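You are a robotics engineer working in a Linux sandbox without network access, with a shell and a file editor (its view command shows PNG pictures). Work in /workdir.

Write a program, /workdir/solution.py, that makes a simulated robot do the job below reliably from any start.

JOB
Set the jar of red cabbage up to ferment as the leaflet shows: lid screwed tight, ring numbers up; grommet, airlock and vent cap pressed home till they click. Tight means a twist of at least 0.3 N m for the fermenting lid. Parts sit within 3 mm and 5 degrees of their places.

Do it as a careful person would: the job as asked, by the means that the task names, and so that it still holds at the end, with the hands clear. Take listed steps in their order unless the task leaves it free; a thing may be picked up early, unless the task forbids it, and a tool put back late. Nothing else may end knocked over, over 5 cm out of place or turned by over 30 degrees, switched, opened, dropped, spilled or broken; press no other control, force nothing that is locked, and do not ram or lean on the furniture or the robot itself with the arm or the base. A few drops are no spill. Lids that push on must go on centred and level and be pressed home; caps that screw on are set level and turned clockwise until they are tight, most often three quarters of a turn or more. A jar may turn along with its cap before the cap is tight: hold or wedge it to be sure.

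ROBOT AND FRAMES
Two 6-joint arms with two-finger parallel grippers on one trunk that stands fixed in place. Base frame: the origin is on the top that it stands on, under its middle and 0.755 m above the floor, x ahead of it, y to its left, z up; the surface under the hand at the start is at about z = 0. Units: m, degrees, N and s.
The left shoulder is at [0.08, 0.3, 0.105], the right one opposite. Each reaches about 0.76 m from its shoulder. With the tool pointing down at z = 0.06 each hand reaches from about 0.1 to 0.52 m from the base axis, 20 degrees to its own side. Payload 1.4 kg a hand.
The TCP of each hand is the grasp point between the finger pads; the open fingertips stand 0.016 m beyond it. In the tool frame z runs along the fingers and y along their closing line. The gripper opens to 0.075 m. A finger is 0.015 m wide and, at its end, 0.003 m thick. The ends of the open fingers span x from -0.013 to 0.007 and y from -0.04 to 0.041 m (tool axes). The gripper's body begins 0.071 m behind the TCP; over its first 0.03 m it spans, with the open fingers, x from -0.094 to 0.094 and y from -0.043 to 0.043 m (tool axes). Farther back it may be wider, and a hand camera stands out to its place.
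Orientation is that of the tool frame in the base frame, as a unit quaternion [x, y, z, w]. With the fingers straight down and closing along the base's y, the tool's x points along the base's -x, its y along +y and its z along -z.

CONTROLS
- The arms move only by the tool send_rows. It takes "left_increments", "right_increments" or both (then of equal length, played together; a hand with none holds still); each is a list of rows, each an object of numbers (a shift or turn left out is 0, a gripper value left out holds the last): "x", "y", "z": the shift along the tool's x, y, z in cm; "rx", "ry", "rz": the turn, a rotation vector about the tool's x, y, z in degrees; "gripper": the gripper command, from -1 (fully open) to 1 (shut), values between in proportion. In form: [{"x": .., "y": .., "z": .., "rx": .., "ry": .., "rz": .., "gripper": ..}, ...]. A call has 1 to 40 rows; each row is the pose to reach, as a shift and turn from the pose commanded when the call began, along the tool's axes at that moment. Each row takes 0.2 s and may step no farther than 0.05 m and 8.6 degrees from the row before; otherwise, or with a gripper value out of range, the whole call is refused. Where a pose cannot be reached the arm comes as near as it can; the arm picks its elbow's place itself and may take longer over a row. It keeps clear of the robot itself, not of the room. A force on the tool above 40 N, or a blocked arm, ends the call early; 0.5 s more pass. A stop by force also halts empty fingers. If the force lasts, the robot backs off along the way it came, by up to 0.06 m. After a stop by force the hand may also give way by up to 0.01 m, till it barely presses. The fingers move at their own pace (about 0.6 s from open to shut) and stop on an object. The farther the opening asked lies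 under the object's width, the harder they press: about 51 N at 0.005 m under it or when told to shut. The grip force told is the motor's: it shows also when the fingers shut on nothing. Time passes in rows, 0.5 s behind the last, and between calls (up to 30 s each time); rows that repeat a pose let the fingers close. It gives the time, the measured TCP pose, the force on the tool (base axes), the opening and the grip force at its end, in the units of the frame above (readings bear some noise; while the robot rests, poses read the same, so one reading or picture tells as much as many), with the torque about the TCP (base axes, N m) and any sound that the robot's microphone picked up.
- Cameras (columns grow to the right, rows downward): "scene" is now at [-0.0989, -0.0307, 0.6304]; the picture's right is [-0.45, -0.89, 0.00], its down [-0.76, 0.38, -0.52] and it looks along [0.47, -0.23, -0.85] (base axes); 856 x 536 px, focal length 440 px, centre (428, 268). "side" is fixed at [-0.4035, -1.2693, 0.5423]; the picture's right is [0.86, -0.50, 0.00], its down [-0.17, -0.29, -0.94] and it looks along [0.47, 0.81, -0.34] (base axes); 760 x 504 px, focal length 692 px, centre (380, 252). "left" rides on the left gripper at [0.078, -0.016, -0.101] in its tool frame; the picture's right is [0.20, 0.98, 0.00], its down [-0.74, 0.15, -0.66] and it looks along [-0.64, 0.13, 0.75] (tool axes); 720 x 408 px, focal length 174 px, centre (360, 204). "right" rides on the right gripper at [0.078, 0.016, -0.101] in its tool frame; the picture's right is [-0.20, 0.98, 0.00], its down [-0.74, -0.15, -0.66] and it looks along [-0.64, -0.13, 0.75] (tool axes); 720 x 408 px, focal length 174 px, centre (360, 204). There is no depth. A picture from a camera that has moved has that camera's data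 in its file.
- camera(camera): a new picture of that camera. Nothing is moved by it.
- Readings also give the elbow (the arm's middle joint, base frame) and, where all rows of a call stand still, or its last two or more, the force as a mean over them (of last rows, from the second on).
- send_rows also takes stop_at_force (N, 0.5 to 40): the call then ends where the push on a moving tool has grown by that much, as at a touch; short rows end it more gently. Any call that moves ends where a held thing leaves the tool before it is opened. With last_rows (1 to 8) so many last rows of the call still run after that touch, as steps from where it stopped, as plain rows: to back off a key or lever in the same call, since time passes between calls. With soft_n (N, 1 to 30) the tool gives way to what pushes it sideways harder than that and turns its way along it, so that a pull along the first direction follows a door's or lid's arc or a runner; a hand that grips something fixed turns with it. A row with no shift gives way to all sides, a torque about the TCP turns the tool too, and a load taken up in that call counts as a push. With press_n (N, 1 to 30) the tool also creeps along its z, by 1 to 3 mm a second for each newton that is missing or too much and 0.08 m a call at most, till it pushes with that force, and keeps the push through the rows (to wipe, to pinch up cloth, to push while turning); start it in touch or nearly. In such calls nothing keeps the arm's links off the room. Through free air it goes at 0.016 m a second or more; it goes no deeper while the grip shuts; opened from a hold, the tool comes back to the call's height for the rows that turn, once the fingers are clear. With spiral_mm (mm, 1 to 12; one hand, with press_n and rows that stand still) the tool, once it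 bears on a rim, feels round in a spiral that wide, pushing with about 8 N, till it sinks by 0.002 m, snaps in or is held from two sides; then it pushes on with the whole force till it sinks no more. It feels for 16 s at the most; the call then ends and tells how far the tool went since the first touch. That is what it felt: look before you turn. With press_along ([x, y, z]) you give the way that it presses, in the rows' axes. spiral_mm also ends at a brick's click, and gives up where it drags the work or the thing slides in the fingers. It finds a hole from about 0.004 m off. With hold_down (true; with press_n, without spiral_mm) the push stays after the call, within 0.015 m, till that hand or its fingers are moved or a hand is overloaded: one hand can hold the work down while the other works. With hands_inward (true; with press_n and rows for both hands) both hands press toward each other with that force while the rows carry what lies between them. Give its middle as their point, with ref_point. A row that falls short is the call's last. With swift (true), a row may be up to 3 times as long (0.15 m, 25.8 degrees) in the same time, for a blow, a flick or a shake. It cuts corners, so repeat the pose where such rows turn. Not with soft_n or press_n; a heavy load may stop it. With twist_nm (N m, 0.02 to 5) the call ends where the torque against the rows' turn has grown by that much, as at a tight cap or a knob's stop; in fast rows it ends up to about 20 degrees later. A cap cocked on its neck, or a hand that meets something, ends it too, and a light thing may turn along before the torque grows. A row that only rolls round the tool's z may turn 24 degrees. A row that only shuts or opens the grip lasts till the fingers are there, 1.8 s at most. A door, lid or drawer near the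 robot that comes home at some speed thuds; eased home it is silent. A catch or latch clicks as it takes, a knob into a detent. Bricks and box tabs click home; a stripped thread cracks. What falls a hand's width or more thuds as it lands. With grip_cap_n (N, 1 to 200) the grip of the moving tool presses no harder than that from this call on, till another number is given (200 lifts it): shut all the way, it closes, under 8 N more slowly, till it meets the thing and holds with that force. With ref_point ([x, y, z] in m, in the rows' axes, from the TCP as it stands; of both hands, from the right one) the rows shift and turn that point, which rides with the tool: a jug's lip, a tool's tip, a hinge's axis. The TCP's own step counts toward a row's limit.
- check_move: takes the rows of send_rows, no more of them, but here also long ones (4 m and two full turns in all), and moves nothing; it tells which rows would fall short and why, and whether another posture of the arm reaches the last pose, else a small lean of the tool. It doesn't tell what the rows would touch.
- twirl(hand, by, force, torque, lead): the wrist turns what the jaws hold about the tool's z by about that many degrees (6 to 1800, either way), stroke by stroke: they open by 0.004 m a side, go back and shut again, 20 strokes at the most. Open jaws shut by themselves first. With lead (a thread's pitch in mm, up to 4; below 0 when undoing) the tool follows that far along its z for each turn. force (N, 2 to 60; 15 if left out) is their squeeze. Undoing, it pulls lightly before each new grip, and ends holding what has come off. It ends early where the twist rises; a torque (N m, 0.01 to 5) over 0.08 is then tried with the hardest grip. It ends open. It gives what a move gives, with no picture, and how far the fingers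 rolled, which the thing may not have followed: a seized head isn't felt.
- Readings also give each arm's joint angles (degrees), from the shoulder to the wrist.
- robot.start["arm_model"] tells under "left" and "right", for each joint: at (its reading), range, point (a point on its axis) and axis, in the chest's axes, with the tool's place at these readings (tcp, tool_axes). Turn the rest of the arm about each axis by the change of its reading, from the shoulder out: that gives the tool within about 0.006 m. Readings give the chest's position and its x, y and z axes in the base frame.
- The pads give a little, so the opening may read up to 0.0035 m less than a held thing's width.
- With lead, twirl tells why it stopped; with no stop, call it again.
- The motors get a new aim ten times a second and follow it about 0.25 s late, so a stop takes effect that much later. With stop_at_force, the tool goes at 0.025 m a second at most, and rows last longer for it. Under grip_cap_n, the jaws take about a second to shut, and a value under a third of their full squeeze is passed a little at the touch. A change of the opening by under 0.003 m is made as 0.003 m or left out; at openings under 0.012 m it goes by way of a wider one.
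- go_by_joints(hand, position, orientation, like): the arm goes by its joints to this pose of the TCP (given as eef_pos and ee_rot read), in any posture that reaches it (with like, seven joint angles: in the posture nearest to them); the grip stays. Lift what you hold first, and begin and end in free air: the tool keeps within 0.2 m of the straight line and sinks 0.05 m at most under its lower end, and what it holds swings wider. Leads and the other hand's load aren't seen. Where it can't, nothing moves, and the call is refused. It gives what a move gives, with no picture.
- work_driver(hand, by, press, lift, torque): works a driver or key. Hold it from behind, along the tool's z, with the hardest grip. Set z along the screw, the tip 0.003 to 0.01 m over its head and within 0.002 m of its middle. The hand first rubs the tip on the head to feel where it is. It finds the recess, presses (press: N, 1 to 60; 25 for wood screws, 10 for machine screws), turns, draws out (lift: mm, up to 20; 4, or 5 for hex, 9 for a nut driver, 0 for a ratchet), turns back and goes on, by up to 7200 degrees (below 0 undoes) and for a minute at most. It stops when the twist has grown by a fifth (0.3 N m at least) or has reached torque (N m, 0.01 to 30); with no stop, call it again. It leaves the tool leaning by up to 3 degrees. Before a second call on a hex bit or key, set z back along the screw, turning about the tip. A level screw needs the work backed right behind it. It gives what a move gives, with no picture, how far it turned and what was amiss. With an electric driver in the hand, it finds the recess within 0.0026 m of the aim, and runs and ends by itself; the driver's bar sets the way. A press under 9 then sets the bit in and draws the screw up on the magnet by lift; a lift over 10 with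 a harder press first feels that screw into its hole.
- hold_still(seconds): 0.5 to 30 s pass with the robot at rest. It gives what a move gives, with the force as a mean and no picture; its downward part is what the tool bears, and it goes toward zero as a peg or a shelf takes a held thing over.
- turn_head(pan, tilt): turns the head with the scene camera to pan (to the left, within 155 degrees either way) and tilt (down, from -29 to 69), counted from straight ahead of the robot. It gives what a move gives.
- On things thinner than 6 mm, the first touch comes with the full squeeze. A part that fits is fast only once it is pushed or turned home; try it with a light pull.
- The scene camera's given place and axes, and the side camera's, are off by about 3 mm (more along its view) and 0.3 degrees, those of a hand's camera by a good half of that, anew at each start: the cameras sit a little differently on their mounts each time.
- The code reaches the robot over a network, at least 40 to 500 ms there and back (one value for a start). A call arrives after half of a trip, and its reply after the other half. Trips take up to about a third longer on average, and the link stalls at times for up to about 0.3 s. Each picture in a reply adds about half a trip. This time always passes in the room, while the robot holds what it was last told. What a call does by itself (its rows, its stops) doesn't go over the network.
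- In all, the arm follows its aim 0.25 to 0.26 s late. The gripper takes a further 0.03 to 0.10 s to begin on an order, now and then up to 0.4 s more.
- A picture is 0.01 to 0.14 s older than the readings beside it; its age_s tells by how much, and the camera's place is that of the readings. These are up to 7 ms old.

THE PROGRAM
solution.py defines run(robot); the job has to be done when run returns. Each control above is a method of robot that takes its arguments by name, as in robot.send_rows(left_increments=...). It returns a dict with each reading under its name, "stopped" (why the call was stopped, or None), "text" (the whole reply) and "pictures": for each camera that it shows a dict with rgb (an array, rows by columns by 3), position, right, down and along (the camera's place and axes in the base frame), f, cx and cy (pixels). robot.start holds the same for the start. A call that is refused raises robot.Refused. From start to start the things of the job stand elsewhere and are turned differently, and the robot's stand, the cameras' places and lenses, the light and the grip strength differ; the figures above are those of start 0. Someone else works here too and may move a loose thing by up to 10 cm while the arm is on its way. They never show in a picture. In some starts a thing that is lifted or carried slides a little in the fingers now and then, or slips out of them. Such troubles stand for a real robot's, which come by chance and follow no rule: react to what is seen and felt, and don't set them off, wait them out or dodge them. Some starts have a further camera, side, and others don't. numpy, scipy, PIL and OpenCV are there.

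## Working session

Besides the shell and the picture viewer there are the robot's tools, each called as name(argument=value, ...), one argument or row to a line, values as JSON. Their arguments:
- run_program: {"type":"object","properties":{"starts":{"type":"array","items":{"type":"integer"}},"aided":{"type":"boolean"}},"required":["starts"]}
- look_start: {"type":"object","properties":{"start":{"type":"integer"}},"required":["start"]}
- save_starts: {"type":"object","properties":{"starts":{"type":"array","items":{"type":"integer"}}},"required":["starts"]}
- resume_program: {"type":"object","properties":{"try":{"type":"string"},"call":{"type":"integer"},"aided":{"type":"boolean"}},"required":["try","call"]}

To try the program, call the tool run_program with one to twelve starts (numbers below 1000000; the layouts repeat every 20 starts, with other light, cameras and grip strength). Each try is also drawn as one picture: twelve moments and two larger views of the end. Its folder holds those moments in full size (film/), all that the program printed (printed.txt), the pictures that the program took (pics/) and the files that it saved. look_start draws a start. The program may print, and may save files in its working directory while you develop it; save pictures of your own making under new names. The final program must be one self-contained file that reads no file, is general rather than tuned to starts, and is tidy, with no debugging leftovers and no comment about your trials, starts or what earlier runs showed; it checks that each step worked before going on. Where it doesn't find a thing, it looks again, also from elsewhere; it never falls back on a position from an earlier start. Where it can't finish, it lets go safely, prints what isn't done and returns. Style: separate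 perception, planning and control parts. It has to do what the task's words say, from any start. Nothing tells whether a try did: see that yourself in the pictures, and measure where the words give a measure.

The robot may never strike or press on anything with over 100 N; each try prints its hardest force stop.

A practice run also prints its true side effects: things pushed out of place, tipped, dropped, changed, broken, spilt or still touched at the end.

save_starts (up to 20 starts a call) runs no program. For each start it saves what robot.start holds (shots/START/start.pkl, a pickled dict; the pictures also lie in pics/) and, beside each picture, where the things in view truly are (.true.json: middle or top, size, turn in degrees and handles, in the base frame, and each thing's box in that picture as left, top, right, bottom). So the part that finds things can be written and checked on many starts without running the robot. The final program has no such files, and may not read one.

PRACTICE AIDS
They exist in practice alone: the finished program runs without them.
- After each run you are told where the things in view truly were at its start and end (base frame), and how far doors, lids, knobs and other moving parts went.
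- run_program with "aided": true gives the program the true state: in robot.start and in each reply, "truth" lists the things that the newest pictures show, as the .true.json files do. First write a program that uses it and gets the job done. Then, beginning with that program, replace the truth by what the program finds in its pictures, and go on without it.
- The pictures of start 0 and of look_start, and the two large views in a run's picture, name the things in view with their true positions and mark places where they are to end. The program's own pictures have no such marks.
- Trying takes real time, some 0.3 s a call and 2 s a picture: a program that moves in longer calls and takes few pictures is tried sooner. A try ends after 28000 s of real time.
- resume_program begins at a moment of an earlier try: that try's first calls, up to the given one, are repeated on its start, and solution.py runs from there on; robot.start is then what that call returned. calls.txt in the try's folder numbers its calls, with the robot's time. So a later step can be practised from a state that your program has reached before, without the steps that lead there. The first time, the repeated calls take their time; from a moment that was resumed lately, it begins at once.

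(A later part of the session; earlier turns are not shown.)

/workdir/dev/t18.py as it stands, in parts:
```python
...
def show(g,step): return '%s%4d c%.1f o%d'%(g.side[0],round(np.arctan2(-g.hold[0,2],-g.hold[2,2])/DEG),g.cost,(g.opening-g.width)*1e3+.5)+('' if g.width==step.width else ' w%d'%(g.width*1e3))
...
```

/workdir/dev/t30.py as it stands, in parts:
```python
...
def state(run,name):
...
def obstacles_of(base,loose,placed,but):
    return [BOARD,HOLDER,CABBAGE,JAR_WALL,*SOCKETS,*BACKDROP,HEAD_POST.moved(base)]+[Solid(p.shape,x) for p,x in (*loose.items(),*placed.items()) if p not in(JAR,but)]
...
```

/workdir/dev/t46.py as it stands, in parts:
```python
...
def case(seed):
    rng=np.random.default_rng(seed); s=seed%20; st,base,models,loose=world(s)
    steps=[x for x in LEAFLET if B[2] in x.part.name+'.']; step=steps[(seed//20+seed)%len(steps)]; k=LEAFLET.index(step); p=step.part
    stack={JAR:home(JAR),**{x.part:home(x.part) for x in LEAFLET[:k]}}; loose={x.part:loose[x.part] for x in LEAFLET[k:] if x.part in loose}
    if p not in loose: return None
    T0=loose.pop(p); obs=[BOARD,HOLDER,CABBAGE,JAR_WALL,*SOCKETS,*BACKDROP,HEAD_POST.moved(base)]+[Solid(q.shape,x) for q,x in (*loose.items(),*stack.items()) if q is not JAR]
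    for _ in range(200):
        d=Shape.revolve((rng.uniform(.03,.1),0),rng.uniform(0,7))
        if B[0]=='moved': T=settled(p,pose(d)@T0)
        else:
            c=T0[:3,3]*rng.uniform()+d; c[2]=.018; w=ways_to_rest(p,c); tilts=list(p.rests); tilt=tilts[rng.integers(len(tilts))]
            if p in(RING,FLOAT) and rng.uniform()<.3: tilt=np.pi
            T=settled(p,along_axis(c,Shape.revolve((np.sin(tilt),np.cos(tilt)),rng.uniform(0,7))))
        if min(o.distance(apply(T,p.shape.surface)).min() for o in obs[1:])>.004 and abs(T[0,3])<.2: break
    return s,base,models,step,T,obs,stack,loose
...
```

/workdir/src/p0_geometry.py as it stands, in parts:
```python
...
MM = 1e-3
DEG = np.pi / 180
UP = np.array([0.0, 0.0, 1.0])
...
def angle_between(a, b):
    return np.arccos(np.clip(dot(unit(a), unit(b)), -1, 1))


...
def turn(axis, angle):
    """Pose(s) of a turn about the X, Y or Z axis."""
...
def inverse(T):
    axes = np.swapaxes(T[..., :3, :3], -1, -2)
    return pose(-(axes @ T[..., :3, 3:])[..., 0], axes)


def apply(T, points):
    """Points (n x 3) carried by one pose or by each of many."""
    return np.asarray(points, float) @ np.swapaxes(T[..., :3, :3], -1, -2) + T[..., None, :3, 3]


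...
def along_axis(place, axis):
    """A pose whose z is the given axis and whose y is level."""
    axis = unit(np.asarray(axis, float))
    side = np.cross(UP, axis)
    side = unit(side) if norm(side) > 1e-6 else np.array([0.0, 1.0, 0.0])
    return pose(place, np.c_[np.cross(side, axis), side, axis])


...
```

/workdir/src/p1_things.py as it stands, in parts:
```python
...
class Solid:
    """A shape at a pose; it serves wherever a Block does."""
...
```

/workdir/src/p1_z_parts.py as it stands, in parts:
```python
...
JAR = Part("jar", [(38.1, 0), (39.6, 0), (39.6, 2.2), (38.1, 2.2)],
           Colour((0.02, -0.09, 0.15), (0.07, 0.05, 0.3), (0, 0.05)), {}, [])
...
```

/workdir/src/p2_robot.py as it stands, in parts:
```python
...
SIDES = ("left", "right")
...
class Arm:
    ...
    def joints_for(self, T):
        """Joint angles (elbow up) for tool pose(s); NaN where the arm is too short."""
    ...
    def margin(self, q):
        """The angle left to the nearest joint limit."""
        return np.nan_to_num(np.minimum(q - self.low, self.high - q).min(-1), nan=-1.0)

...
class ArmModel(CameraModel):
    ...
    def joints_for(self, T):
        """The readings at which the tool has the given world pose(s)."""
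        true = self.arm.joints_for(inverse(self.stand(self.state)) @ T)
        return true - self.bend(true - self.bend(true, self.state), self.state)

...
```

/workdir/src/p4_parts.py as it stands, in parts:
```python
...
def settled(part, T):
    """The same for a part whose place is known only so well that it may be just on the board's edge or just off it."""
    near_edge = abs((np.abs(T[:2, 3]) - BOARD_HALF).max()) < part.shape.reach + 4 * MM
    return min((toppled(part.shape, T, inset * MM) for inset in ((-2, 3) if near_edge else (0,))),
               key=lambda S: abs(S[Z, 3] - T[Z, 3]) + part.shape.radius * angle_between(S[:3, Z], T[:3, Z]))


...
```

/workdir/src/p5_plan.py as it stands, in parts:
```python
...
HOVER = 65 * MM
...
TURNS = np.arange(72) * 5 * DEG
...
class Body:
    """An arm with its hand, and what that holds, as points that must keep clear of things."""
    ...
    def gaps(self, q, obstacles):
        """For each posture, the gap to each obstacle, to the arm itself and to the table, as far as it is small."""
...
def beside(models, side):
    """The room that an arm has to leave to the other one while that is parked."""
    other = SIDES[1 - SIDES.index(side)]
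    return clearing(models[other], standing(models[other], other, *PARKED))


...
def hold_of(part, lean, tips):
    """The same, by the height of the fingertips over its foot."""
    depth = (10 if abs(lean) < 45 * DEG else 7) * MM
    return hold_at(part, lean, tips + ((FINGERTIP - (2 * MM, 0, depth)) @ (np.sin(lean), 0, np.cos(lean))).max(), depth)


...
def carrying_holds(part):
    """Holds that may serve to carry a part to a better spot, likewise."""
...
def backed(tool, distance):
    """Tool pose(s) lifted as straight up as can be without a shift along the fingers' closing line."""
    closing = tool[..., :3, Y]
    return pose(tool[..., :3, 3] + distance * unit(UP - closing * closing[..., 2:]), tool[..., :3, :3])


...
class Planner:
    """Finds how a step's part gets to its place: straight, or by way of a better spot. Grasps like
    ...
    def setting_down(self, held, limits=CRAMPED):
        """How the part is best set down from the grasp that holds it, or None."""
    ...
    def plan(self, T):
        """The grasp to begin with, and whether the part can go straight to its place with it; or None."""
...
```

```bash
cd /workdir && export OMP_NUM_THREADS=1 OPENBLAS_NUM_THREADS=1; python3 - <<'E'
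s=open('src/p5_plan.py').read()
s=s.replace("    depth = (10 if abs(lean) < 45 * DEG else 7) * MM\n","    depth = 10 * MM if abs(lean) < 45 * DEG else np.clip(19.5 * MM - part.shape.radius, 7 * MM, 10 * MM)\n")
open('src/p5_plan.py','w').write(s)
E
cat > dev/t47.py <<'E'
"""why no grasp: t47.py moved|dropped 0 part seed..."""
import sys; seeds=sys.argv[4:]; sys.argv=sys.argv[:4]
from t46 import *
def why(models,step,T,obs,holds,names):
    solid=Solid(step.part.shape,T)
    for side in SIDES:
        model=models[side]; O=obs+beside(models,side)+[solid]; N=names+['other%d'%i for i in range(len(beside(models,side)))]+['part','self','table']
        rows=[]
        for hold,width,_ in holds:
            tools=solid.T@turn(Z,TURNS[::2])@inverse(hold); tools=tools[tools[:,Z,Z]<-.1]
            if not len(tools): continue
            q=model.joints_for(np.stack([backed(tools,d) for d in(0,20*MM,HOVER)],1)); m=model.arm.margin(q)
            ok=m[:,0]>-.1
            if not ok.any(): continue
            G=Body(model,min(.075,width+9*MM)).gaps(np.nan_to_num(q[ok]).reshape(-1,6),O).reshape(ok.sum(),3,-1)
            for tool,qq,mm,g in zip(tools[ok],q[ok],m[ok],G):
                gg=g.min(0); rows.append((min(mm.min()/DEG-1.2,gg.min()/MM+2),np.arctan2(-hold[0,2],-hold[2,2])/DEG,width/MM,tool[2,2],tool[2,1],np.round(mm/DEG),int(np.nan_to_num(np.minimum(qq-model.arm.low,model.arm.high-qq)).min(0).argmin()),[(N[i],np.round(g[:,i]/MM).tolist()) for i in np.argsort(gg)[:3]]))
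        rows.sort(key=lambda r:-r[0]); print(side,'foot',np.round(apply(model.base,[model.arm.foot])[0]/MM))
        for r in rows[:4]: print('   slack %.1f lean %.0f w%.0f zz %.2f zy %.2f margin %s J%d'%r[:-1],r[-1])
for seed in map(int,seeds):
    s,base,models,step,T,obs,stack,loose=case(seed); print(seed,step.part.name,T[:3,3]/MM,T[:3,2])
    why(models,step,T,obs,carrying_holds(step.part),['board','holder','cabbage','wall','sock','sock','back','back','post']+[p.name for p in(*loose,*stack) if p is not JAR])
print(models['left'].arm.low/DEG,models['left'].arm.high/DEG)
E
python3 dev/t47.py moved 0 "" 4 151
```

```text
4 grommet [-177.963 -295.696    8.5  ] [0. 0. 1.]
left foot [-240.  270.  105.]
   slack -11.0 lean 48 w23 zz -0.67 zy 0.00 margin [50. 48. 40.] J2 [('other7', [-13.0, -13.0, -12.0]), ('other8', [-13.0, -8.0, -2.0]), ('sock', [-8.0, 6.0, 30.0])]
   slack -11.4 lean 48 w23 zz -0.67 zy 0.00 margin [50. 48. 40.] J2 [('other8', [-13.0, -8.0, -2.0]), ('other7', [-13.0, -13.0, -12.0]), ('board', [-8.0, 12.0, 30.0])]
   slack -11.9 lean 48 w23 zz -0.67 zy 0.00 margin [51. 48. 41.] J2 [('other8', [-14.0, -9.0, -2.0]), ('other7', [-13.0, -13.0, -13.0]), ('board', [-10.0, 10.0, 30.0])]
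   slack -12.2 lean -36 w23 zz -0.81 zy 0.00 margin [3. 3. 3.] J5 [('other7', [-14.0, -7.0, -7.0]), ('other8', [-8.0, -8.0, -8.0]), ('board', [-5.0, 15.0, 30.0])]
right foot [-240. -330.  105.]
   slack -14.1 lean -48 w23 zz -0.67 zy 0.00 margin [14. 10. -1.] J3 [('table', [-16.0, 4.0, 30.0]), ('board', [-16.0, -0.0, 30.0]), ('self', [-11.0, -14.0, -14.0])]
   slack -14.1 lean -48 w23 zz -0.67 zy 0.00 margin [14.  9. -1.] J3 [('table', [-16.0, 4.0, 30.0]), ('board', [-16.0, -8.0, 30.0]), ('self', [-8.0, -11.0, -12.0])]
   slack -14.1 lean -48 w23 zz -0.67 zy 0.00 margin [14.  9. -1.] J3 [('table', [-16.0, 4.0, 30.0]), ('board', [-16.0, -8.0, 30.0]), ('self', [-6.0, -9.0, -10.0])]
   slack -14.1 lean -48 w23 zz -0.67 zy 0.00 margin [14.  9. -1.] J3 [('table', [-16.0, 4.0, 30.0]), ('board', [-16.0, -8.0, 30.0]), ('self', [-8.0, -11.0, -11.0])]
151 airlock float [-154.412 -257.535   14.   ] [0. 0. 1.]
left foot [-190.  370.  105.]
   slack -40.6 lean 72 w20 zz -0.31 zy 0.00 margin [26. 26. 25.] J2 [('other8', [-18.0, -29.0, -43.0]), ('other7', [-41.0, -41.0, -40.0]), ('table', [-41.0, -21.0, 24.0])]
   slack -41.4 lean 72 w20 zz -0.31 zy 0.00 margin [27. 27. 25.] J2 [('other8', [-22.0, -28.0, -43.0]), ('other7', [-43.0, -43.0, -42.0]), ('table', [-43.0, -23.0, 22.0])]
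   slack -42.0 lean 60 w20 zz -0.50 zy 0.00 margin [34. 32. 25.] J2 [('other7', [-44.0, -44.0, -43.0]), ('other8', [-40.0, -40.0, -43.0]), ('table', [-28.0, -8.0, 30.0])]
   slack -42.1 lean 72 w20 zz -0.31 zy 0.00 margin [36. 36. 36.] J4 [('other8', [-19.0, -30.0, -44.0]), ('other7', [-43.0, -42.0, -42.0]), ('table', [-41.0, -21.0, 24.0])]
right foot [-190. -230.  105.]
   slack -16.4 lean -48 w20 zz -0.67 zy 0.00 margin [14.  9. -2.] J3 [('self', [-18.0, -18.0, -17.0]), ('board', [-10.0, -0.0, 30.0]), ('table', [-8.0, 12.0, 30.0])]
   slack -16.6 lean -48 w20 zz -0.67 zy 0.00 margin [16. 11. -1.] J3 [('self', [-18.0, -19.0, -17.0]), ('table', [-13.0, 7.0, 30.0]), ('board', [-13.0, -5.0, 30.0])]
   slack -16.6 lean -48 w20 zz -0.67 zy 0.00 margin [17. 12.  0.] J3 [('self', [-18.0, -19.0, -17.0]), ('table', [-18.0, 2.0, 30.0]), ('board', [-17.0, -10.0, 30.0])]
   slack -17.0 lean -48 w20 zz -0.67 zy 0.00 margin [15.  9. -2.] J3 [('self', [-19.0, -19.0, -19.0]), ('board', [-10.0, -0.0, 30.0]), ('table', [-8.0, 12.0, 30.0])]
[-172.999 -178.01    12.     -74.256  -88.001 -118.   ] [148.001  27.99  161.255 101.744  87.999 118.   ]
```

```bash
cd /workdir && export OMP_NUM_THREADS=1 OPENBLAS_NUM_THREADS=1; sed -i 's/>.004 and abs(T\[0,3\])<.2: break/>.004 and min(norm((apply(base,[m.arm.foot])[0]-T[:3,3])[:2]) for m in models.values())>.11: break/' dev/t46.py; cat > dev/t48.py <<'E'
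from t30 import *
from t18 import show
for run,name in (('026_start64','airlock'),('026_start74','day counter ring'),('026_start76','airlock float')):
    models,base,loose,placed,step=state(run,name); T=loose[step.part]; obs=obstacles_of(base,loose,placed,step.part)
    if name=='airlock': T=along_axis(np.array([97,-1,27])*MM,(-.786,-.618,0))
    if name=='airlock float': T=along_axis(T[:3,3],(-.82,-.573,0))
    T=settled(step.part,T); P=Planner(models,step,placed[step.base],obs); t0=time.time(); line=run+' %s'%np.round(T[:3,3]/MM)
    for n in range(4):
        r=P.plan(T)
        if r is None: line+=' NONE'; break
        line+=' '+show(r[0],step)
        if r[1]: break
        w=P.setting_down(r[0]); T=w.tool@w.hold; line+=' -> %s t%.0f'%(np.round(T[:2,3]/MM),angle_between(T[:3,2],UP)/DEG)
    print(line,'%.0fs'%(time.time()-t0))
E
python3 dev/t48.py; time timeout 500 python3 dev/t46.py moved 160 "airlock" | grep -v ^shift1
```

```text
026_start64 [97. -1. 27.] r -72 c11.4 o18 w7 -> [ -70. -130.] t90 r  75 c2.3 o18 13s
026_start74 [103. -18.  17.] r  36 c8.4 o18 w9 -> [ -70. -130.] t0 l  25 c3.0 o18 4s
026_start76 [-138. -247.   10.] l 120 c16.9 o9 -> [ 40. 200.] t90 l  95 c4.2 o18 4s
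press plate {}
stoneware weight {}
fermenting lid {}
day counter ring {}
grommet {}
airlock {'direct': 74, 'shift1': 6}
airlock float {'direct': 77, 'shift1': 3}
vent cap {}
real	1m16.707s
user	2m30.492s
sys	0m0.181s
```

```bash
cd /workdir && wc -l src/*.py && cat dev/build.sh
```

```text
   170 src/p0_geometry.py
   157 src/p1_things.py
   118 src/p1_z_parts.py
   239 src/p2_robot.py
   266 src/p3_views.py
   403 src/p4_parts.py
   456 src/p5_plan.py
   195 src/p6_control.py
   715 src/p7_job.py
  2719 total
#!/bin/bash
# build.sh [extra files]: concatenates src + extras into solution.py
cd /workdir; cat src/p*.py "$@" > solution.py; python3 -m py_compile solution.py && wc -l solution.py
```

```bash
cd /workdir && cat src/p7_job.py
```

```text
# ======================================================================================
# The job
# ======================================================================================

FIRST_POSTURE = (0, 0.3, 0.2, 20)
SURVEY = ((25, 0.4, 0.26, 35, 30, -20), (55, 0.22, 0.2, 15, -20), (0, 0.25, 0.2, 16))
SECOND_SURVEY = ((-25, 0.36, 0.24, 32), (5, 0.42, 0.22, 32), (38, 0.42, 0.27, 40, -25, 20), (80, 0.17, 0.22, 18),
                 (25, 0.2, 0.22, 18, 30), (-60, 0.2, 0.22, 18))
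HEAD_TURNS = ((0, 60), (-25, 58), (25, 58), (0, 45))
SURE, PLAUSIBLE = 0.55, 0.4
FIRM, LOOSE = spread_of(0.3 * MM, 0.25 * DEG), spread_of(2 * MM, 3 * DEG)
IN_HAND = spread_of(np.array([2, 0.8, 2]) * MM, np.array([1.5, 3, 1.5]) * DEG)
UNTOUCHED = spread_of(0.7 * MM, 0.5 * DEG)
TIGHT, FREE_TWIST = 0.5, 0.15
ATTEMPTS = 7


class Missing(Trouble):
    """A part is not found from anywhere."""


class Room:
    """What is known of where the things are, and safe ways for the arms among them."""

    def __init__(self, rig):
        self.rig, self.rng = rig, np.random.default_rng(0)
        self.fixed = [BOARD, HOLDER, CABBAGE, JAR_WALL, *SOCKETS, *BACKDROP, HEAD_POST.moved(rig.sight.base)]
        self.loose, self.views = {}, []
        self.placed = {JAR: Sighting(JAR, home(JAR), FIRM)}

    def solids(self, *but):
        return [sighting.solid for part, sighting in (*self.loose.items(), *self.placed.items())
                if part not in (JAR, *but)]

    def obstacles(self, hand, *but):
        other = self.rig.other(hand)
        return self.fixed + self.solids(*but) + clearing(other.model, other.q, other.opening)

    def landmarks(self):
        """The placed parts that show from outside and stay where they are."""
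        shown = (LID, RING, GROMMET, AIRLOCK) if LID in self.placed else (JAR,)
        return [self.placed[part] for part in shown if part in self.placed]

    def look(self, camera, picture=None):
        held = [Solid(hand.part.shape, hand.tool @ hand.hold) for hand in self.rig.hands.values() if hand.part]
        return self.rig.look(camera, self.solids() + held, picture)

    def try_move(self, hand, q):
        """Takes an arm to a posture, round whatever is in the way. Tells whether there was a way."""
        if hand.lost:
            hand.jump(hand.q)
        nodes = route(hand.body, hand.q, q, self.obstacles(hand), self.rng)
        if nodes is not None:
            hand.travel(nodes, (24 if hand.part else 32) * MM)
        return nodes is not None

    def move(self, hand, q):
        if not self.try_move(hand, q):
            raise Trouble(f"the {hand.side} arm finds no free way")

    def park(self, hand):
        q = standing(hand.model, hand.side, *PARKED)
        if np.abs(hand.q - q).max() > 5 * DEG:
            self.move(hand, q)

    def withdraw(self, hand):
        """Draws a hand away from whatever it is close to."""
        body, obstacles = hand.body, self.obstacles(hand)
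        if body.gaps(hand.q, obstacles).min() < 12 * MM:
            tool = way_out(body, hand.tool, 40 * MM, obstacles)
            if tool is not None:
                hand.glide(tool)

    def take(self, hand, part, hold, width):
        """Shuts the fingers on a part."""
        hand.grip(0, STEP_OF[part].squeeze)
        say("  closed %.1f force %.1f" % (hand.opening / MM, hand.reading("grasp_force")))  # DEV
        if not -(10 if part is GROMMET else 5) * MM < hand.opening - width < 3 * MM:
            hand.grip(width + 12 * MM)
            raise Trouble(f"the fingers did not close on the {part.name}")
        hand.part, hand.hold, hand.width = part, hold, width
        del self.loose[part]

    def release(self, hand, frame=np.eye(4)):
        """Lets go of a part and notes where that leaves it; the frame takes the world to how the hand sees it."""
        if hand.load.any():
            hand.ease()
        self.loose[hand.part] = Sighting(hand.part, inverse(frame) @ hand.tool @ hand.hold, LOOSE)
        hand.part = None
        hand.grip(hand.width + 10 * MM)

    def set_down(self, hand):
        """Puts a held part on a free spot of the board."""
        step = STEP_OF[hand.part]
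        way = plan_setting_down(self.rig.sight.models, step, Grasp(hand.side, hand.hold, hand.width),
                                home(step.base), self.fixed + self.solids())
        if way is None:
            raise Trouble(f"there is no spot for the {step.part.name}")
        say("  setting down at", (way.tool @ way.hold)[:3, 3] / MM, (way.tool @ way.hold)[:3, 2], "cost %.1f" % way.cost)  # DEV
        self.park(self.rig.other(hand))
        self.move(hand, hand.joints_for(backed(way.tool, HOVER)))
        hand.glide(backed(way.tool, 15 * MM), 15 * MM)
        self.look(hand.side)
        hand.glide(backed(way.tool, -2 * MM), 4 * MM)
        self.release(hand)
        hand.glide(backed(way.tool, HOVER), 15 * MM)
        self.views = []

    def watch(self, hand, points, line, elevation, hiding=(), keep_clear=()):
        """Brings a hand's camera to where it sees some points well. Tells whether there was such a place."""
        postures = vantages(hand.model, self.rig.sight.lenses[hand.side], points, line, elevation,
                            [HOLDER, CABBAGE, *hiding], [*self.obstacles(hand), *keep_clear], self.rng)
        return any(self.try_move(hand, q) for q in postures[:5])

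    def tour(self, postures):
        """Looks over the table from both hands and from the head."""
        for hand in self.rig.hands.values():
            self.park(self.rig.other(hand))
            for posture in postures:
                q = standing(hand.model, hand.side, *posture)
                free = hand.arm.margin(q) > 2 * DEG and hand.body.gaps(q, self.obstacles(hand)).min() > TRAVEL_GAP
                if free and self.try_move(hand, q):
                    self.views.append(self.look(hand.side))
            self.park(hand)
            self.views.append(self.look(hand.side))
        self.views.append(self.look("scene"))

    def survey(self, start_pictures):
        self.views = [self.look(camera, start_pictures[camera]) for camera in ("scene", *SIDES)]
        for hand in self.rig.hands.values():
            hand.jump(standing(hand.model, hand.side, *FIRST_POSTURE))
        self.tour(SURVEY)
        for part in PARTS:
            self.spot(part, self.views)

    def spot(self, part, views):
        """Searches the views for a part and notes where it is. Tells how sure that is."""
        self.loose.pop(part, None)
        sighting = search(part, views, self.solids() + SOCKETS)
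        say("spot", part.name, sighting and tell(sighting))  # DEV
        if sighting is None or sighting.quality < PLAUSIBLE or sighting.match < 0.3:
            return 0.0
        self.loose[part] = sighting
        return sighting.quality

    def close_views(self, points, line=None, elevation=45 * DEG):
        """Views of some points from close by, one from each hand that gets there."""
        views = []
        for hand in self.rig.hands.values():
            self.park(self.rig.other(hand))
            if self.watch(hand, points, line, elevation):
                views.append(self.look(hand.side))
        return views

    def look_closer(self, part):
        """Finds a part anew, with the help of close views of where it is taken to be."""
        views = self.close_views(self.loose[part].solid.corners)
        self.views += views
        self.spot(part, views + [self.look("scene")])

    def find(self, part):
        """Where a loose part is; looks for it again, from ever more places, if that isn't known."""
        if part not in self.loose:
            self.views = []
            for postures in (SURVEY, SECOND_SURVEY):
                self.tour(postures)
                if self.spot(part, self.views) > SURE:
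                    break
        if part not in self.loose:
            raise Missing(f"the {part.name} is nowhere to be seen")
        return self.loose[part]

    def engaged(self, step, T):
        return step.engaged(self.placed[step.base].T, T)

    def empty_hands(self):
        """Makes both hands let go safely, whatever they were about, and parks them."""
        for hand in sorted(self.rig.hands.values(), key=lambda hand: hand.part is None):
            if hand.load.any():
                hand.ease()
            if hand.part:
                hand.grip(0, STEP_OF[hand.part].squeeze)
                if hand.opening < 4 * MM:
                    say("  LOST", hand.part.name)  # DEV
                    hand.part = None
                elif self.engaged(STEP_OF[hand.part], hand.tool @ hand.hold):
                    self.release(hand)
            self.withdraw(hand)
            if hand.part:
                self.set_down(hand)
            self.park(hand)


class Pick:
    """Takes hold of a loose part, so that it can be put in its place."""

    def __init__(self, room, step, shunned):
        self.room, self.step, self.part, self.shunned = room, step, step.part, shunned
        self.views = []

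    def plan(self):
        """Gives a grasp, and whether the part can go straight to its place with it."""
        room, step = self.room, self.step
        for planner in (plan_transfer, plan_transfer, plan_shifting):
            grasp = planner(room.rig.sight.models, step, rested(room.find(self.part)).T, room.placed[step.base].T,
                            room.fixed + room.solids(self.part), self.shunned)
            if grasp:
                say("grasp", planner.__name__, grasp.side, "lean %.0f cost %.1f" % (np.arctan2(-grasp.hold[0, 2], -grasp.hold[2, 2]) / DEG, grasp.cost))  # DEV
                return grasp, planner is plan_transfer
            if not self.views:
                room.look_closer(self.part)
                self.views = sharpest(room.views, room.find(self.part).place, 2)
        del room.loose[self.part]
        raise Trouble(f"no hand can take the {self.part.name}")

    def check(self, hand):
        """Looks at the part again. Gives its sighting, or None if it is not where it was."""
        room = self.room
        known, others = room.loose[self.part], room.solids(self.part)
        view = room.look(hand.side)
        earlier = self.views[-2:] or (room.views and sharpest(room.views, known.place, 2, others))
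        sighting = look_over(known, view, earlier, others)
        note("look", [sighting])  # DEV
        if sighting.quality > PLAUSIBLE and norm(sighting.place - known.place) < 8 * MM:
            room.loose[self.part] = sighting
            self.views.append(view)
            return sighting
        self.views, room.views = [], [view, room.look("scene")]
        room.spot(self.part, room.views)
        return None

    def approach(self, hand, grasp):
        """Brings open fingers round the part. Gives its pose as the hand sees it, or None if it has moved."""
        room = self.room
        room.park(room.rig.other(hand))
        hand.spread(grasp.opening)
        room.move(hand, hand.joints_for(backed(grasp.tool, HOVER)))
        sighting = self.check(hand)
        if sighting is None:
            return None
        better = best_grasp(hand.side, hand.model, grasp.hold, grasp.width, sighting.solid,
                            room.obstacles(hand, self.part))
        if not np.isfinite(better.cost):
            return None
        hand.spread(better.opening)
        tool = tool_for(sighting.seen, grasp.hold, better.tool)
        if angle_between(tool[:3, Y], grasp.tool[:3, Y]) > 12 * DEG:
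            room.move(hand, hand.joints_for(backed(better.tool, HOVER)))
        top = sighting.solid.corners[:, Z].max() - apply(better.tool, FINGERTIP)[:, Z].min()
        hand.glide(backed(tool, top + 8 * MM), 15 * MM)
        for last in (False, True):
            sighting = self.check(hand)
            if sighting is None:
                hand.glide(backed(tool, HOVER), 15 * MM)
                return None
            tool = tool_for(sighting.seen, grasp.hold, tool)
            if last:
                hand.reach(tool, (0.7, 0.6, 1.0), 0.9 * MM)
            else:
                hand.glide(backed(tool, 1 * MM))
            say("  at grasp", in_tool(hand.tool, tool))  # DEV
        return sighting.seen

    def run(self):
        """Gives the hand that holds the part: lifted, unless it sits on its base already."""
        room = self.room
        for _ in range(7):
            grasp, direct = self.plan()
            hand = room.rig.hands[grasp.side]
            self.shunned.append(grasp)
            seen = self.approach(hand, grasp)
            if seen is None:
                self.shunned.pop()
                continue
            engaged, hold = room.engaged(self.step, room.loose[self.part].T), inverse(hand.tool) @ seen
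            room.take(hand, self.part, pinched(hold) if grasp.width == self.step.width else hold, grasp.width)
            if not (direct and engaged):
                hand.glide(backed(hand.tool, HOVER - 10 * MM), 12 * MM)
            if direct:
                return hand
            room.set_down(hand)
            self.views = []
        raise Trouble(f"the {self.part.name} could not be approached")


class Work:
    """A hand at work on a part on the jar, while the other hand's camera watches from the side."""

    def __init__(self, room, step, hand):
        self.room, self.step, self.hand, self.part = room, step, hand, step.part
        self.watcher, self.frame, self.like = "scene", np.eye(4), hand.tool

    @property
    def base_pose(self):
        """The pose of what the part goes on, as this hand sees it."""
        return self.frame @ self.room.placed[self.step.base].T

    @property
    def axis(self):
        return self.base_pose[:3, Z]

    @property
    def foot(self):
        """The middle of the part's lower end in the tool frame."""
        return apply(self.hand.hold, [(0, 0, -self.part.shape.height / 2)])[0]

    @property
    def offset(self):
        return self.step.offset(self.base_pose, self.hand.tool @ self.hand.hold)

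    def tool_at(self, height):
        return tool_for(self.step.goal(self.base_pose, height), self.hand.hold, self.like)

    def post_watcher(self):
        """Brings the free hand's camera to the side of the work; failing that, the head has to watch."""
        room, step, hand = self.room, self.step, self.hand
        tools = np.array([self.tool_at(h) for h in (step.entry, deepest(step, hand.hold), step.entry + 30 * MM)])
        postures = [q for q in hand.model.joints_for(tools) if hand.arm.margin(q) > 0] + [hand.q]
        radius = min(self.part.shape.radius, step.base.shape.radius)
        height, around = grid(np.array([-30, 0, 0, 25]) * MM - self.part.shape.height / 2, TURNS[::9])
        points = apply(step.goal(self.base_pose, step.entry), Shape.revolve(np.c_[radius + 0 * height, height], around))
        line = unit(np.cross(UP, (tools[0] @ hand.model.lens())[:3, 3]))
        watcher = room.rig.other(hand)
        posted = room.watch(watcher, points, line, 22 * DEG, hand.model.blocks(postures[0], hand.opening),
< truncated lines 327-399 >
....side, "lean %.0f cost %.1f" % (np.arctan2(-plan.hold[0, 2], -plan.hold[2, 2]) / DEG, plan.cost))  # DEV
        super().__init__(room, step, room.rig.hands[plan.side])
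        self.hand.hold, self.like = plan.hold, plan.tool
        shunned.append(plan)

    def run(self):
        room, hand, step = self.room, self.hand, self.step
        room.park(room.rig.other(hand))
        hand.spread(step.crown)
        room.move(hand, hand.joints_for(backed(self.like, 20 * MM)))
        self.post_watcher()
        hand.glide(backed(self.like, 7 * MM))
        sighting = self.locate()
        if not room.engaged(step, sighting.T):
            raise Trouble(f"the {self.part.name} does not sit right to be pressed")
        height = step.offset(self.base_pose, sighting.seen)[Z]
        hand.glide(self.tool_at(height + 3 * MM))
        self.poise(self.tool_at(height + 3 * MM), 0.8 * MM)
        self.stroke([self.tool_at(height), self.tool_at(height - 2 * MM)], np.outer((0, -4), self.axis))
        if step.finish == "click":
            self.click()
        hand.ease()
        hand.glide(backed(hand.tool, 18 * MM))
        hand.grip(40 * MM)


class Fitting(Work):
    """Brings a held part home and lets it go."""

    def __init__(self, room, step, hand):
        super().__init__(room, step, hand)
        self.slant = np.clip(2.5 * MM / abs(step.bore), 3 * DEG, 10 * DEG)

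    @property
    def engaged(self):
        return self.step.engaged(self.base_pose, self.hand.tool @ self.hand.hold)

    def measure(self):
        """Finds how the part lies in the hand and where its base is."""
        hand = self.hand
        untouched = self.step.finish == "drop" and self.engaged
        cov = in_axes_of(hand.tool) @ (UNTOUCHED if untouched else IN_HAND) @ in_axes_of(hand.tool).T
        held = self.gauge(Sighting(self.part, hand.tool @ (hand.hold if untouched else pinched(hand.hold)), cov, held=True))
        if held.quality < 0.25:
            raise Trouble(f"the {self.part.name} is not seen in the hand")
        hand.hold = inverse(hand.tool) @ held.seen
        say("  offset", self.offset / MM, "entry", self.step.entry / MM, "tilt %.1f" % (angle_between(held.axis, UP) / DEG))  # DEV

    def carry(self):
        """Brings the part over its base, anew if it turns out to have slid in the fingers."""
        room, step, hand = self.room, self.step, self.hand
        for _ in range(3):
            planned = hand.hold
            self.like, cost = best_placing(hand.model, step, planned, self.base_pose, room.fixed + room.solids())
            if not np.isfinite(cost):
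                break
            above = hand.model.joints_for(np.array([self.tool_at(step.entry + gap * MM) for gap in (26, 20, 14)]))
            room.park(room.rig.other(hand))
            room.move(hand, above[(hand.arm.margin(above) > 2 * DEG).argmax()])
            self.post_watcher()
            self.measure()
            if angle_between(planned[:3, Z], hand.hold[:3, Z]) < 7 * DEG:
                return
        raise Trouble(f"the {self.part.name} cannot be put in as it is held")

    def sides(self):
        """The sides toward which the arm can dip the part, best first."""
        hand, axis, tool = self.hand, self.axis, self.tool_at(self.step.entry)
        closing = unit(tool[:3, Y] - axis * (tool[:3, Y] @ axis))
        around = TURNS[::9]
        lows = np.outer(np.cos(around), closing) + np.outer(np.sin(around), np.cross(axis, closing))
        tools = np.array([[slanted(tool, self.foot, axis, low, self.slant, 0)] for low in lows])
        cost = Body(hand.model, hand.opening).cost(tools, self.room.obstacles(hand), -1 * MM) + 2 * np.abs(np.sin(around))
        return list(lows[np.argsort(cost)][:np.isfinite(cost).sum()])

    def try_straight(self):
        """Lowers the part as it is to sit."""
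        step = self.step
        self.hand.glide(self.tool_at(step.entry + 4 * MM), 6 * MM)
        self.poise(self.tool_at(step.entry + 3 * MM), 1 * MM)
        self.measure()
        self.poise(self.tool_at(step.entry + 3 * MM), min(0.35 * step.play, 0.7 * MM))
        force = 0 if step.finish == "drop" else 2
        self.stroke([self.tool_at(step.entry - depth * MM) for depth in (2, 8 - force)], np.outer((0, -force), self.axis))

    def try_slanted(self, low):
        """Dips one side of the part past the rim, draws it against the wall there and rights it."""
        step, dip = self.step, abs(self.step.bore) * np.sin(self.slant)
        aside = np.sign(step.bore) * (step.play + 1.5 * MM)

        def tool(height, slant, shift):
            return slanted(self.tool_at(step.entry + height), self.foot, self.axis, low, slant, shift)

        self.hand.glide(tool(dip + 3 * MM, self.slant, aside), 6 * MM)
        self.measure()
        self.poise(tool(dip + 2 * MM, self.slant, aside), 0.7 * MM)
        down, across = -self.axis, -np.sign(step.bore) * low
        self.stroke([tool(-1.5 * MM, self.slant, aside), tool(-2.5 * MM, self.slant, -aside),
                     tool(-4 * MM, 0.3 * self.slant, -0.5 * aside), tool(-6 * MM, 0, 0)],
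                    [1.0 * down, 1.5 * down + 2 * across, 3 * down + 1.5 * across, 3 * down])

    def enter(self):
        """Lowers the part till it overlaps its base; where it catches on the rim, lifts it and aims anew."""
        hand, step = self.hand, self.step
        sides = self.sides()[:4]
        for low in [None] * 2 * int(step.play > 1.5 * MM) + sides + [None] + sides:
            if low is None:
                self.try_straight()
            else:
                self.try_slanted(low)
            say("  lowered", low, self.offset / MM, hand.reading("wrist_force"))  # DEV
            self.measure()
            if self.engaged:
                return
            hand.ease()
            hand.glide(backed(hand.tool, max(step.entry - self.offset[Z], 0) + 6 * MM))
        raise Trouble(f"the {self.part.name} does not go in")

    def centre(self):
        """Lowers a part that nothing guides, again till it is in the middle. The weight takes the plate along."""
        hand, lowest = self.hand, deepest(self.step, self.hand.hold)
        if self.part is WEIGHT:
            self.room.placed[PLATE] = Sighting(PLATE, home(PLATE), LOOSE)
        for tolerance in np.array([2.5] if self.part is PLATE else [1.2, 1.4, 1.6, 1.8]) * MM:
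            hand.glide(self.tool_at(lowest + 3 * MM), 5 * MM)
            self.measure()
            self.poise(self.tool_at(lowest + 2 * MM), 0.5 * MM)
            self.stroke([self.tool_at(lowest - 1.5 * MM)], [-self.axis])
            self.measure()
            if norm(self.offset[:2]) < tolerance:
                break

    def aim_drop(self):
        """Holds a part that is to drop into its place as deep as the fingers can, and in the very middle."""
        lowest = deepest(self.step, self.hand.hold)
        for tolerance in np.array([0.6, 0.7, 0.8, 0.9, 1.1, 1.3]) * MM:
            self.poise(self.tool_at(lowest), 0.4 * MM)
            self.measure()
            middle = (inverse(self.base_pose) @ self.hand.tool @ self.hand.hold)[:2, 3]
            if norm(middle) < tolerance and norm(self.offset[:2]) < tolerance + 0.5 * MM:
                break

    def seat(self):
        """Takes a guided part down till it bears."""
        self.hand.glide(self.tool_at(max(self.step.seat - 2 * MM, self.offset[Z] - 15 * MM)), 5 * MM)
        self.push(3)
        self.push(5)
        self.measure()

    def strokes(self, sense):
        """Turns the lid on and on (clockwise for a sense of -1), gripping anew where the wrist can go no
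        farther. After each move it yields how far that went and the twist against it, less that of free running."""
        hand, room, twists = self.hand, self.room, [FREE_TWIST]

        def swung(tool, angles):
            return self.base_pose @ turn(Z, angles) @ inverse(self.base_pose) @ tool

        def free(direction):
            angles = direction * np.arange(0, 44) * 5 * DEG
            tools = np.stack([swung(self.tool_at(h), angles[1:]) for h in (self.step.seat, self.offset[Z])], 1)
            body, obstacles = Body(hand.model, hand.width + 10 * MM), room.obstacles(hand, LID)
            able = np.isfinite(body.cost(tools, obstacles, least_margin=3.5 * DEG))
            able[:2] |= able[2] & np.isfinite(body.cost(tools[:2], obstacles, -2 * MM, DEG))
            return angles[:np.logical_and.accumulate(able).sum() + 1]

        for _ in range(10):
            start = self.like = hand.tool
            before, gone, span, twist = hand.q, 0.0, abs(free(sense)[-1]), 0.0
            while gone < span - DEG:
                step = min(span - gone, (19.5 if twist < 0.08 else 5 if twist < 0.22 else 2) * DEG)
                path = []
                for angle in gone + np.linspace(0, step, int(step / (7 * DEG)) + 2)[1:]:
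                    self.like = swung(start, sense * angle)
                    path.append(hand.joints_for(self.tool_at(self.offset[Z] - 0.3 * MM)))
                hand.follow(np.array(path), hand.model.torques(np.array(path), self.foot, -4 * UP), before, 0)
                before, gone = path[-1], gone + step
                twists.append(-sense * hand.twist(self.base_pose[:3, 3]))
                twist = twists[-1] - np.clip(np.percentile(twists, 35), 0.05, 0.25)
                say("  turned %.0f lag %.1f twist %.2f net %.2f" % (gone / DEG, difference(hand.tool, self.like)[5] / DEG, twists[-1], twist), self.offset / MM, hand.reading("wrist_force"))  # DEV
                yield step, twist
            room.release(hand, self.frame)
            self.like = hand.tool
            tools = swung(self.tool_at(self.offset[Z]), free(-sense))
            hand.follow(hand.joints_for(tools))
            hand.reach(tools[-1], (1, 1, 1), 1.2 * MM)
            room.take(hand, LID, inverse(hand.tool) @ self.frame @ room.loose[LID].T, hand.width)
            self.measure()

    def screw(self, task):
        """Turns the lid till it is tight. If it binds early, it is cocked: then it is turned back and started anew."""
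        self.room.park(self.room.rig.other(self.hand))
        self.watcher = "scene"
        for _ in range(3):
            before = 0.0
            for step, twist in self.strokes(-1):
                task.turned += step
                if twist > TIGHT and before > TIGHT / 3:
                    break
                before = twist
            else:
                break
            if task.turned > 240 * DEG:
                task.tight = True
                return
            for step, _ in self.strokes(1):
                task.turned -= step
                if task.turned < -60 * DEG:
                    break
            task.turned = 0.0
        raise Trouble("the lid does not get tight")

    def run(self, task):
        if self.engaged:
            self.post_watcher()
            self.measure()
        else:
            self.carry()
            self.enter()
        if self.step.finish == "loose":
            self.centre()
        elif self.step.finish == "drop":
            self.aim_drop()
        else:
            self.seat()
        if self.step.finish == "screw":
            self.screw(task)
        if self.part is AIRLOCK:
            self.click()
        self.room.release(self.hand, self.frame)
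        self.room.withdraw(self.hand)
        if self.step.finish == "screw":
            self.post_watcher()


class Task:
    """One step of the leaflet. It is taken up from wherever its part is, till it is seen to be done."""

    def __init__(self, room, step):
        self.room, self.step, self.part = room, step, step.part
        self.first_clicks, self.turned, self.tight = room.rig.clicks, 0.0, False
        self.grasps, self.pressings = [], []

    @property
    def fast(self):
        """Whether the part has been made fast, as far as it has to be."""
        return {"click": self.room.rig.clicks > self.first_clicks, "screw": self.tight}.get(self.step.finish, True)

    def check_place(self, sighting, attempt):
        """Raises Trouble unless the part is seen in its place. One that has clicked or is tight can be nowhere else."""
        miss = sighting.place - home(self.part)[:3, 3]
        slack = 3 * MM if self.part in (WEIGHT, RING) else 4.5 * MM
        aside = min(slack, (1.8 + 0.3 * attempt) * MM) if self.part is WEIGHT else slack
        tilt = angle_between(sighting.axis, UP)
        say("  ended", miss / MM, "tilt %.1f" % (tilt / DEG), "fast", self.fast)  # DEV
        if norm(miss[:2]) > aside or abs(miss[Z]) > slack or tilt > max(4.5 * DEG, 0.6 * slack / self.part.shape.radius):
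            raise Trouble(f"the {self.part.name} is not in its place")

    def attempt(self, number):
        room, step = self.room, self.step
        work = None
        if not (step.finish in ("click", "set") and room.engaged(step, room.find(self.part).T)):
            work = Fitting(room, step, Pick(room, step, self.grasps).run())
            work.run(self)
        if work is None or not self.fast:
            work = Pressing(room, step, self.pressings)
            work.run()
        if not self.fast:
            raise Trouble(f"the {self.part.name} did not click")
        self.check_place(work.locate(), number)
        seen = room.loose.pop(self.part)
        room.placed[self.part] = (Sighting(PLATE, seen.T, spread_of(1.5 * MM, 1.5 * DEG)) if self.part is PLATE
                                  else Sighting(self.part, home(self.part), FIRM))

    def run(self):
        for number in range(ATTEMPTS):
            try:
                if number:
                    self.room.empty_hands()
                return self.attempt(number)
            except Trouble as trouble:
                say("TROUBLE", trouble, truly(self.part))  # DEV
                if number == ATTEMPTS - 1 or isinstance(trouble, Missing):
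                    raise


def prepare(robot):
    """Finds the board, if need be with the head turned, and then the parts."""
    rig = Rig(robot)
    pictures = dict(robot.start["pictures"])
    for pan, tilt in HEAD_TURNS:
        if rig.sight.anchor(pictures["scene"]):
            room = Room(rig)
            begin(room)  # DEV
            room.survey(pictures)
            return room
        rig.call("turn_head", pan=pan, tilt=tilt)
        pictures["scene"] = rig.picture("scene")
    raise Trouble("the board is nowhere to be seen")


def run(robot):
    room, to_do = None, list(LEAFLET)
    try:
        room = prepare(robot)
        to_do = [step for step in to_do if step.part not in room.placed]  # DEV
        while to_do:
            mark(to_do[0])  # DEV
            Task(room, to_do[0]).run()
            to_do.pop(0)
    except Trouble as trouble:
        print(f"Not done: {', '.join(step.part.name for step in to_do)} ({trouble})")
    try:
        if room:
            room.empty_hands()
    except Trouble as trouble:
        print(f"The hands are not clear: {trouble}")
    finish()  # DEV
```

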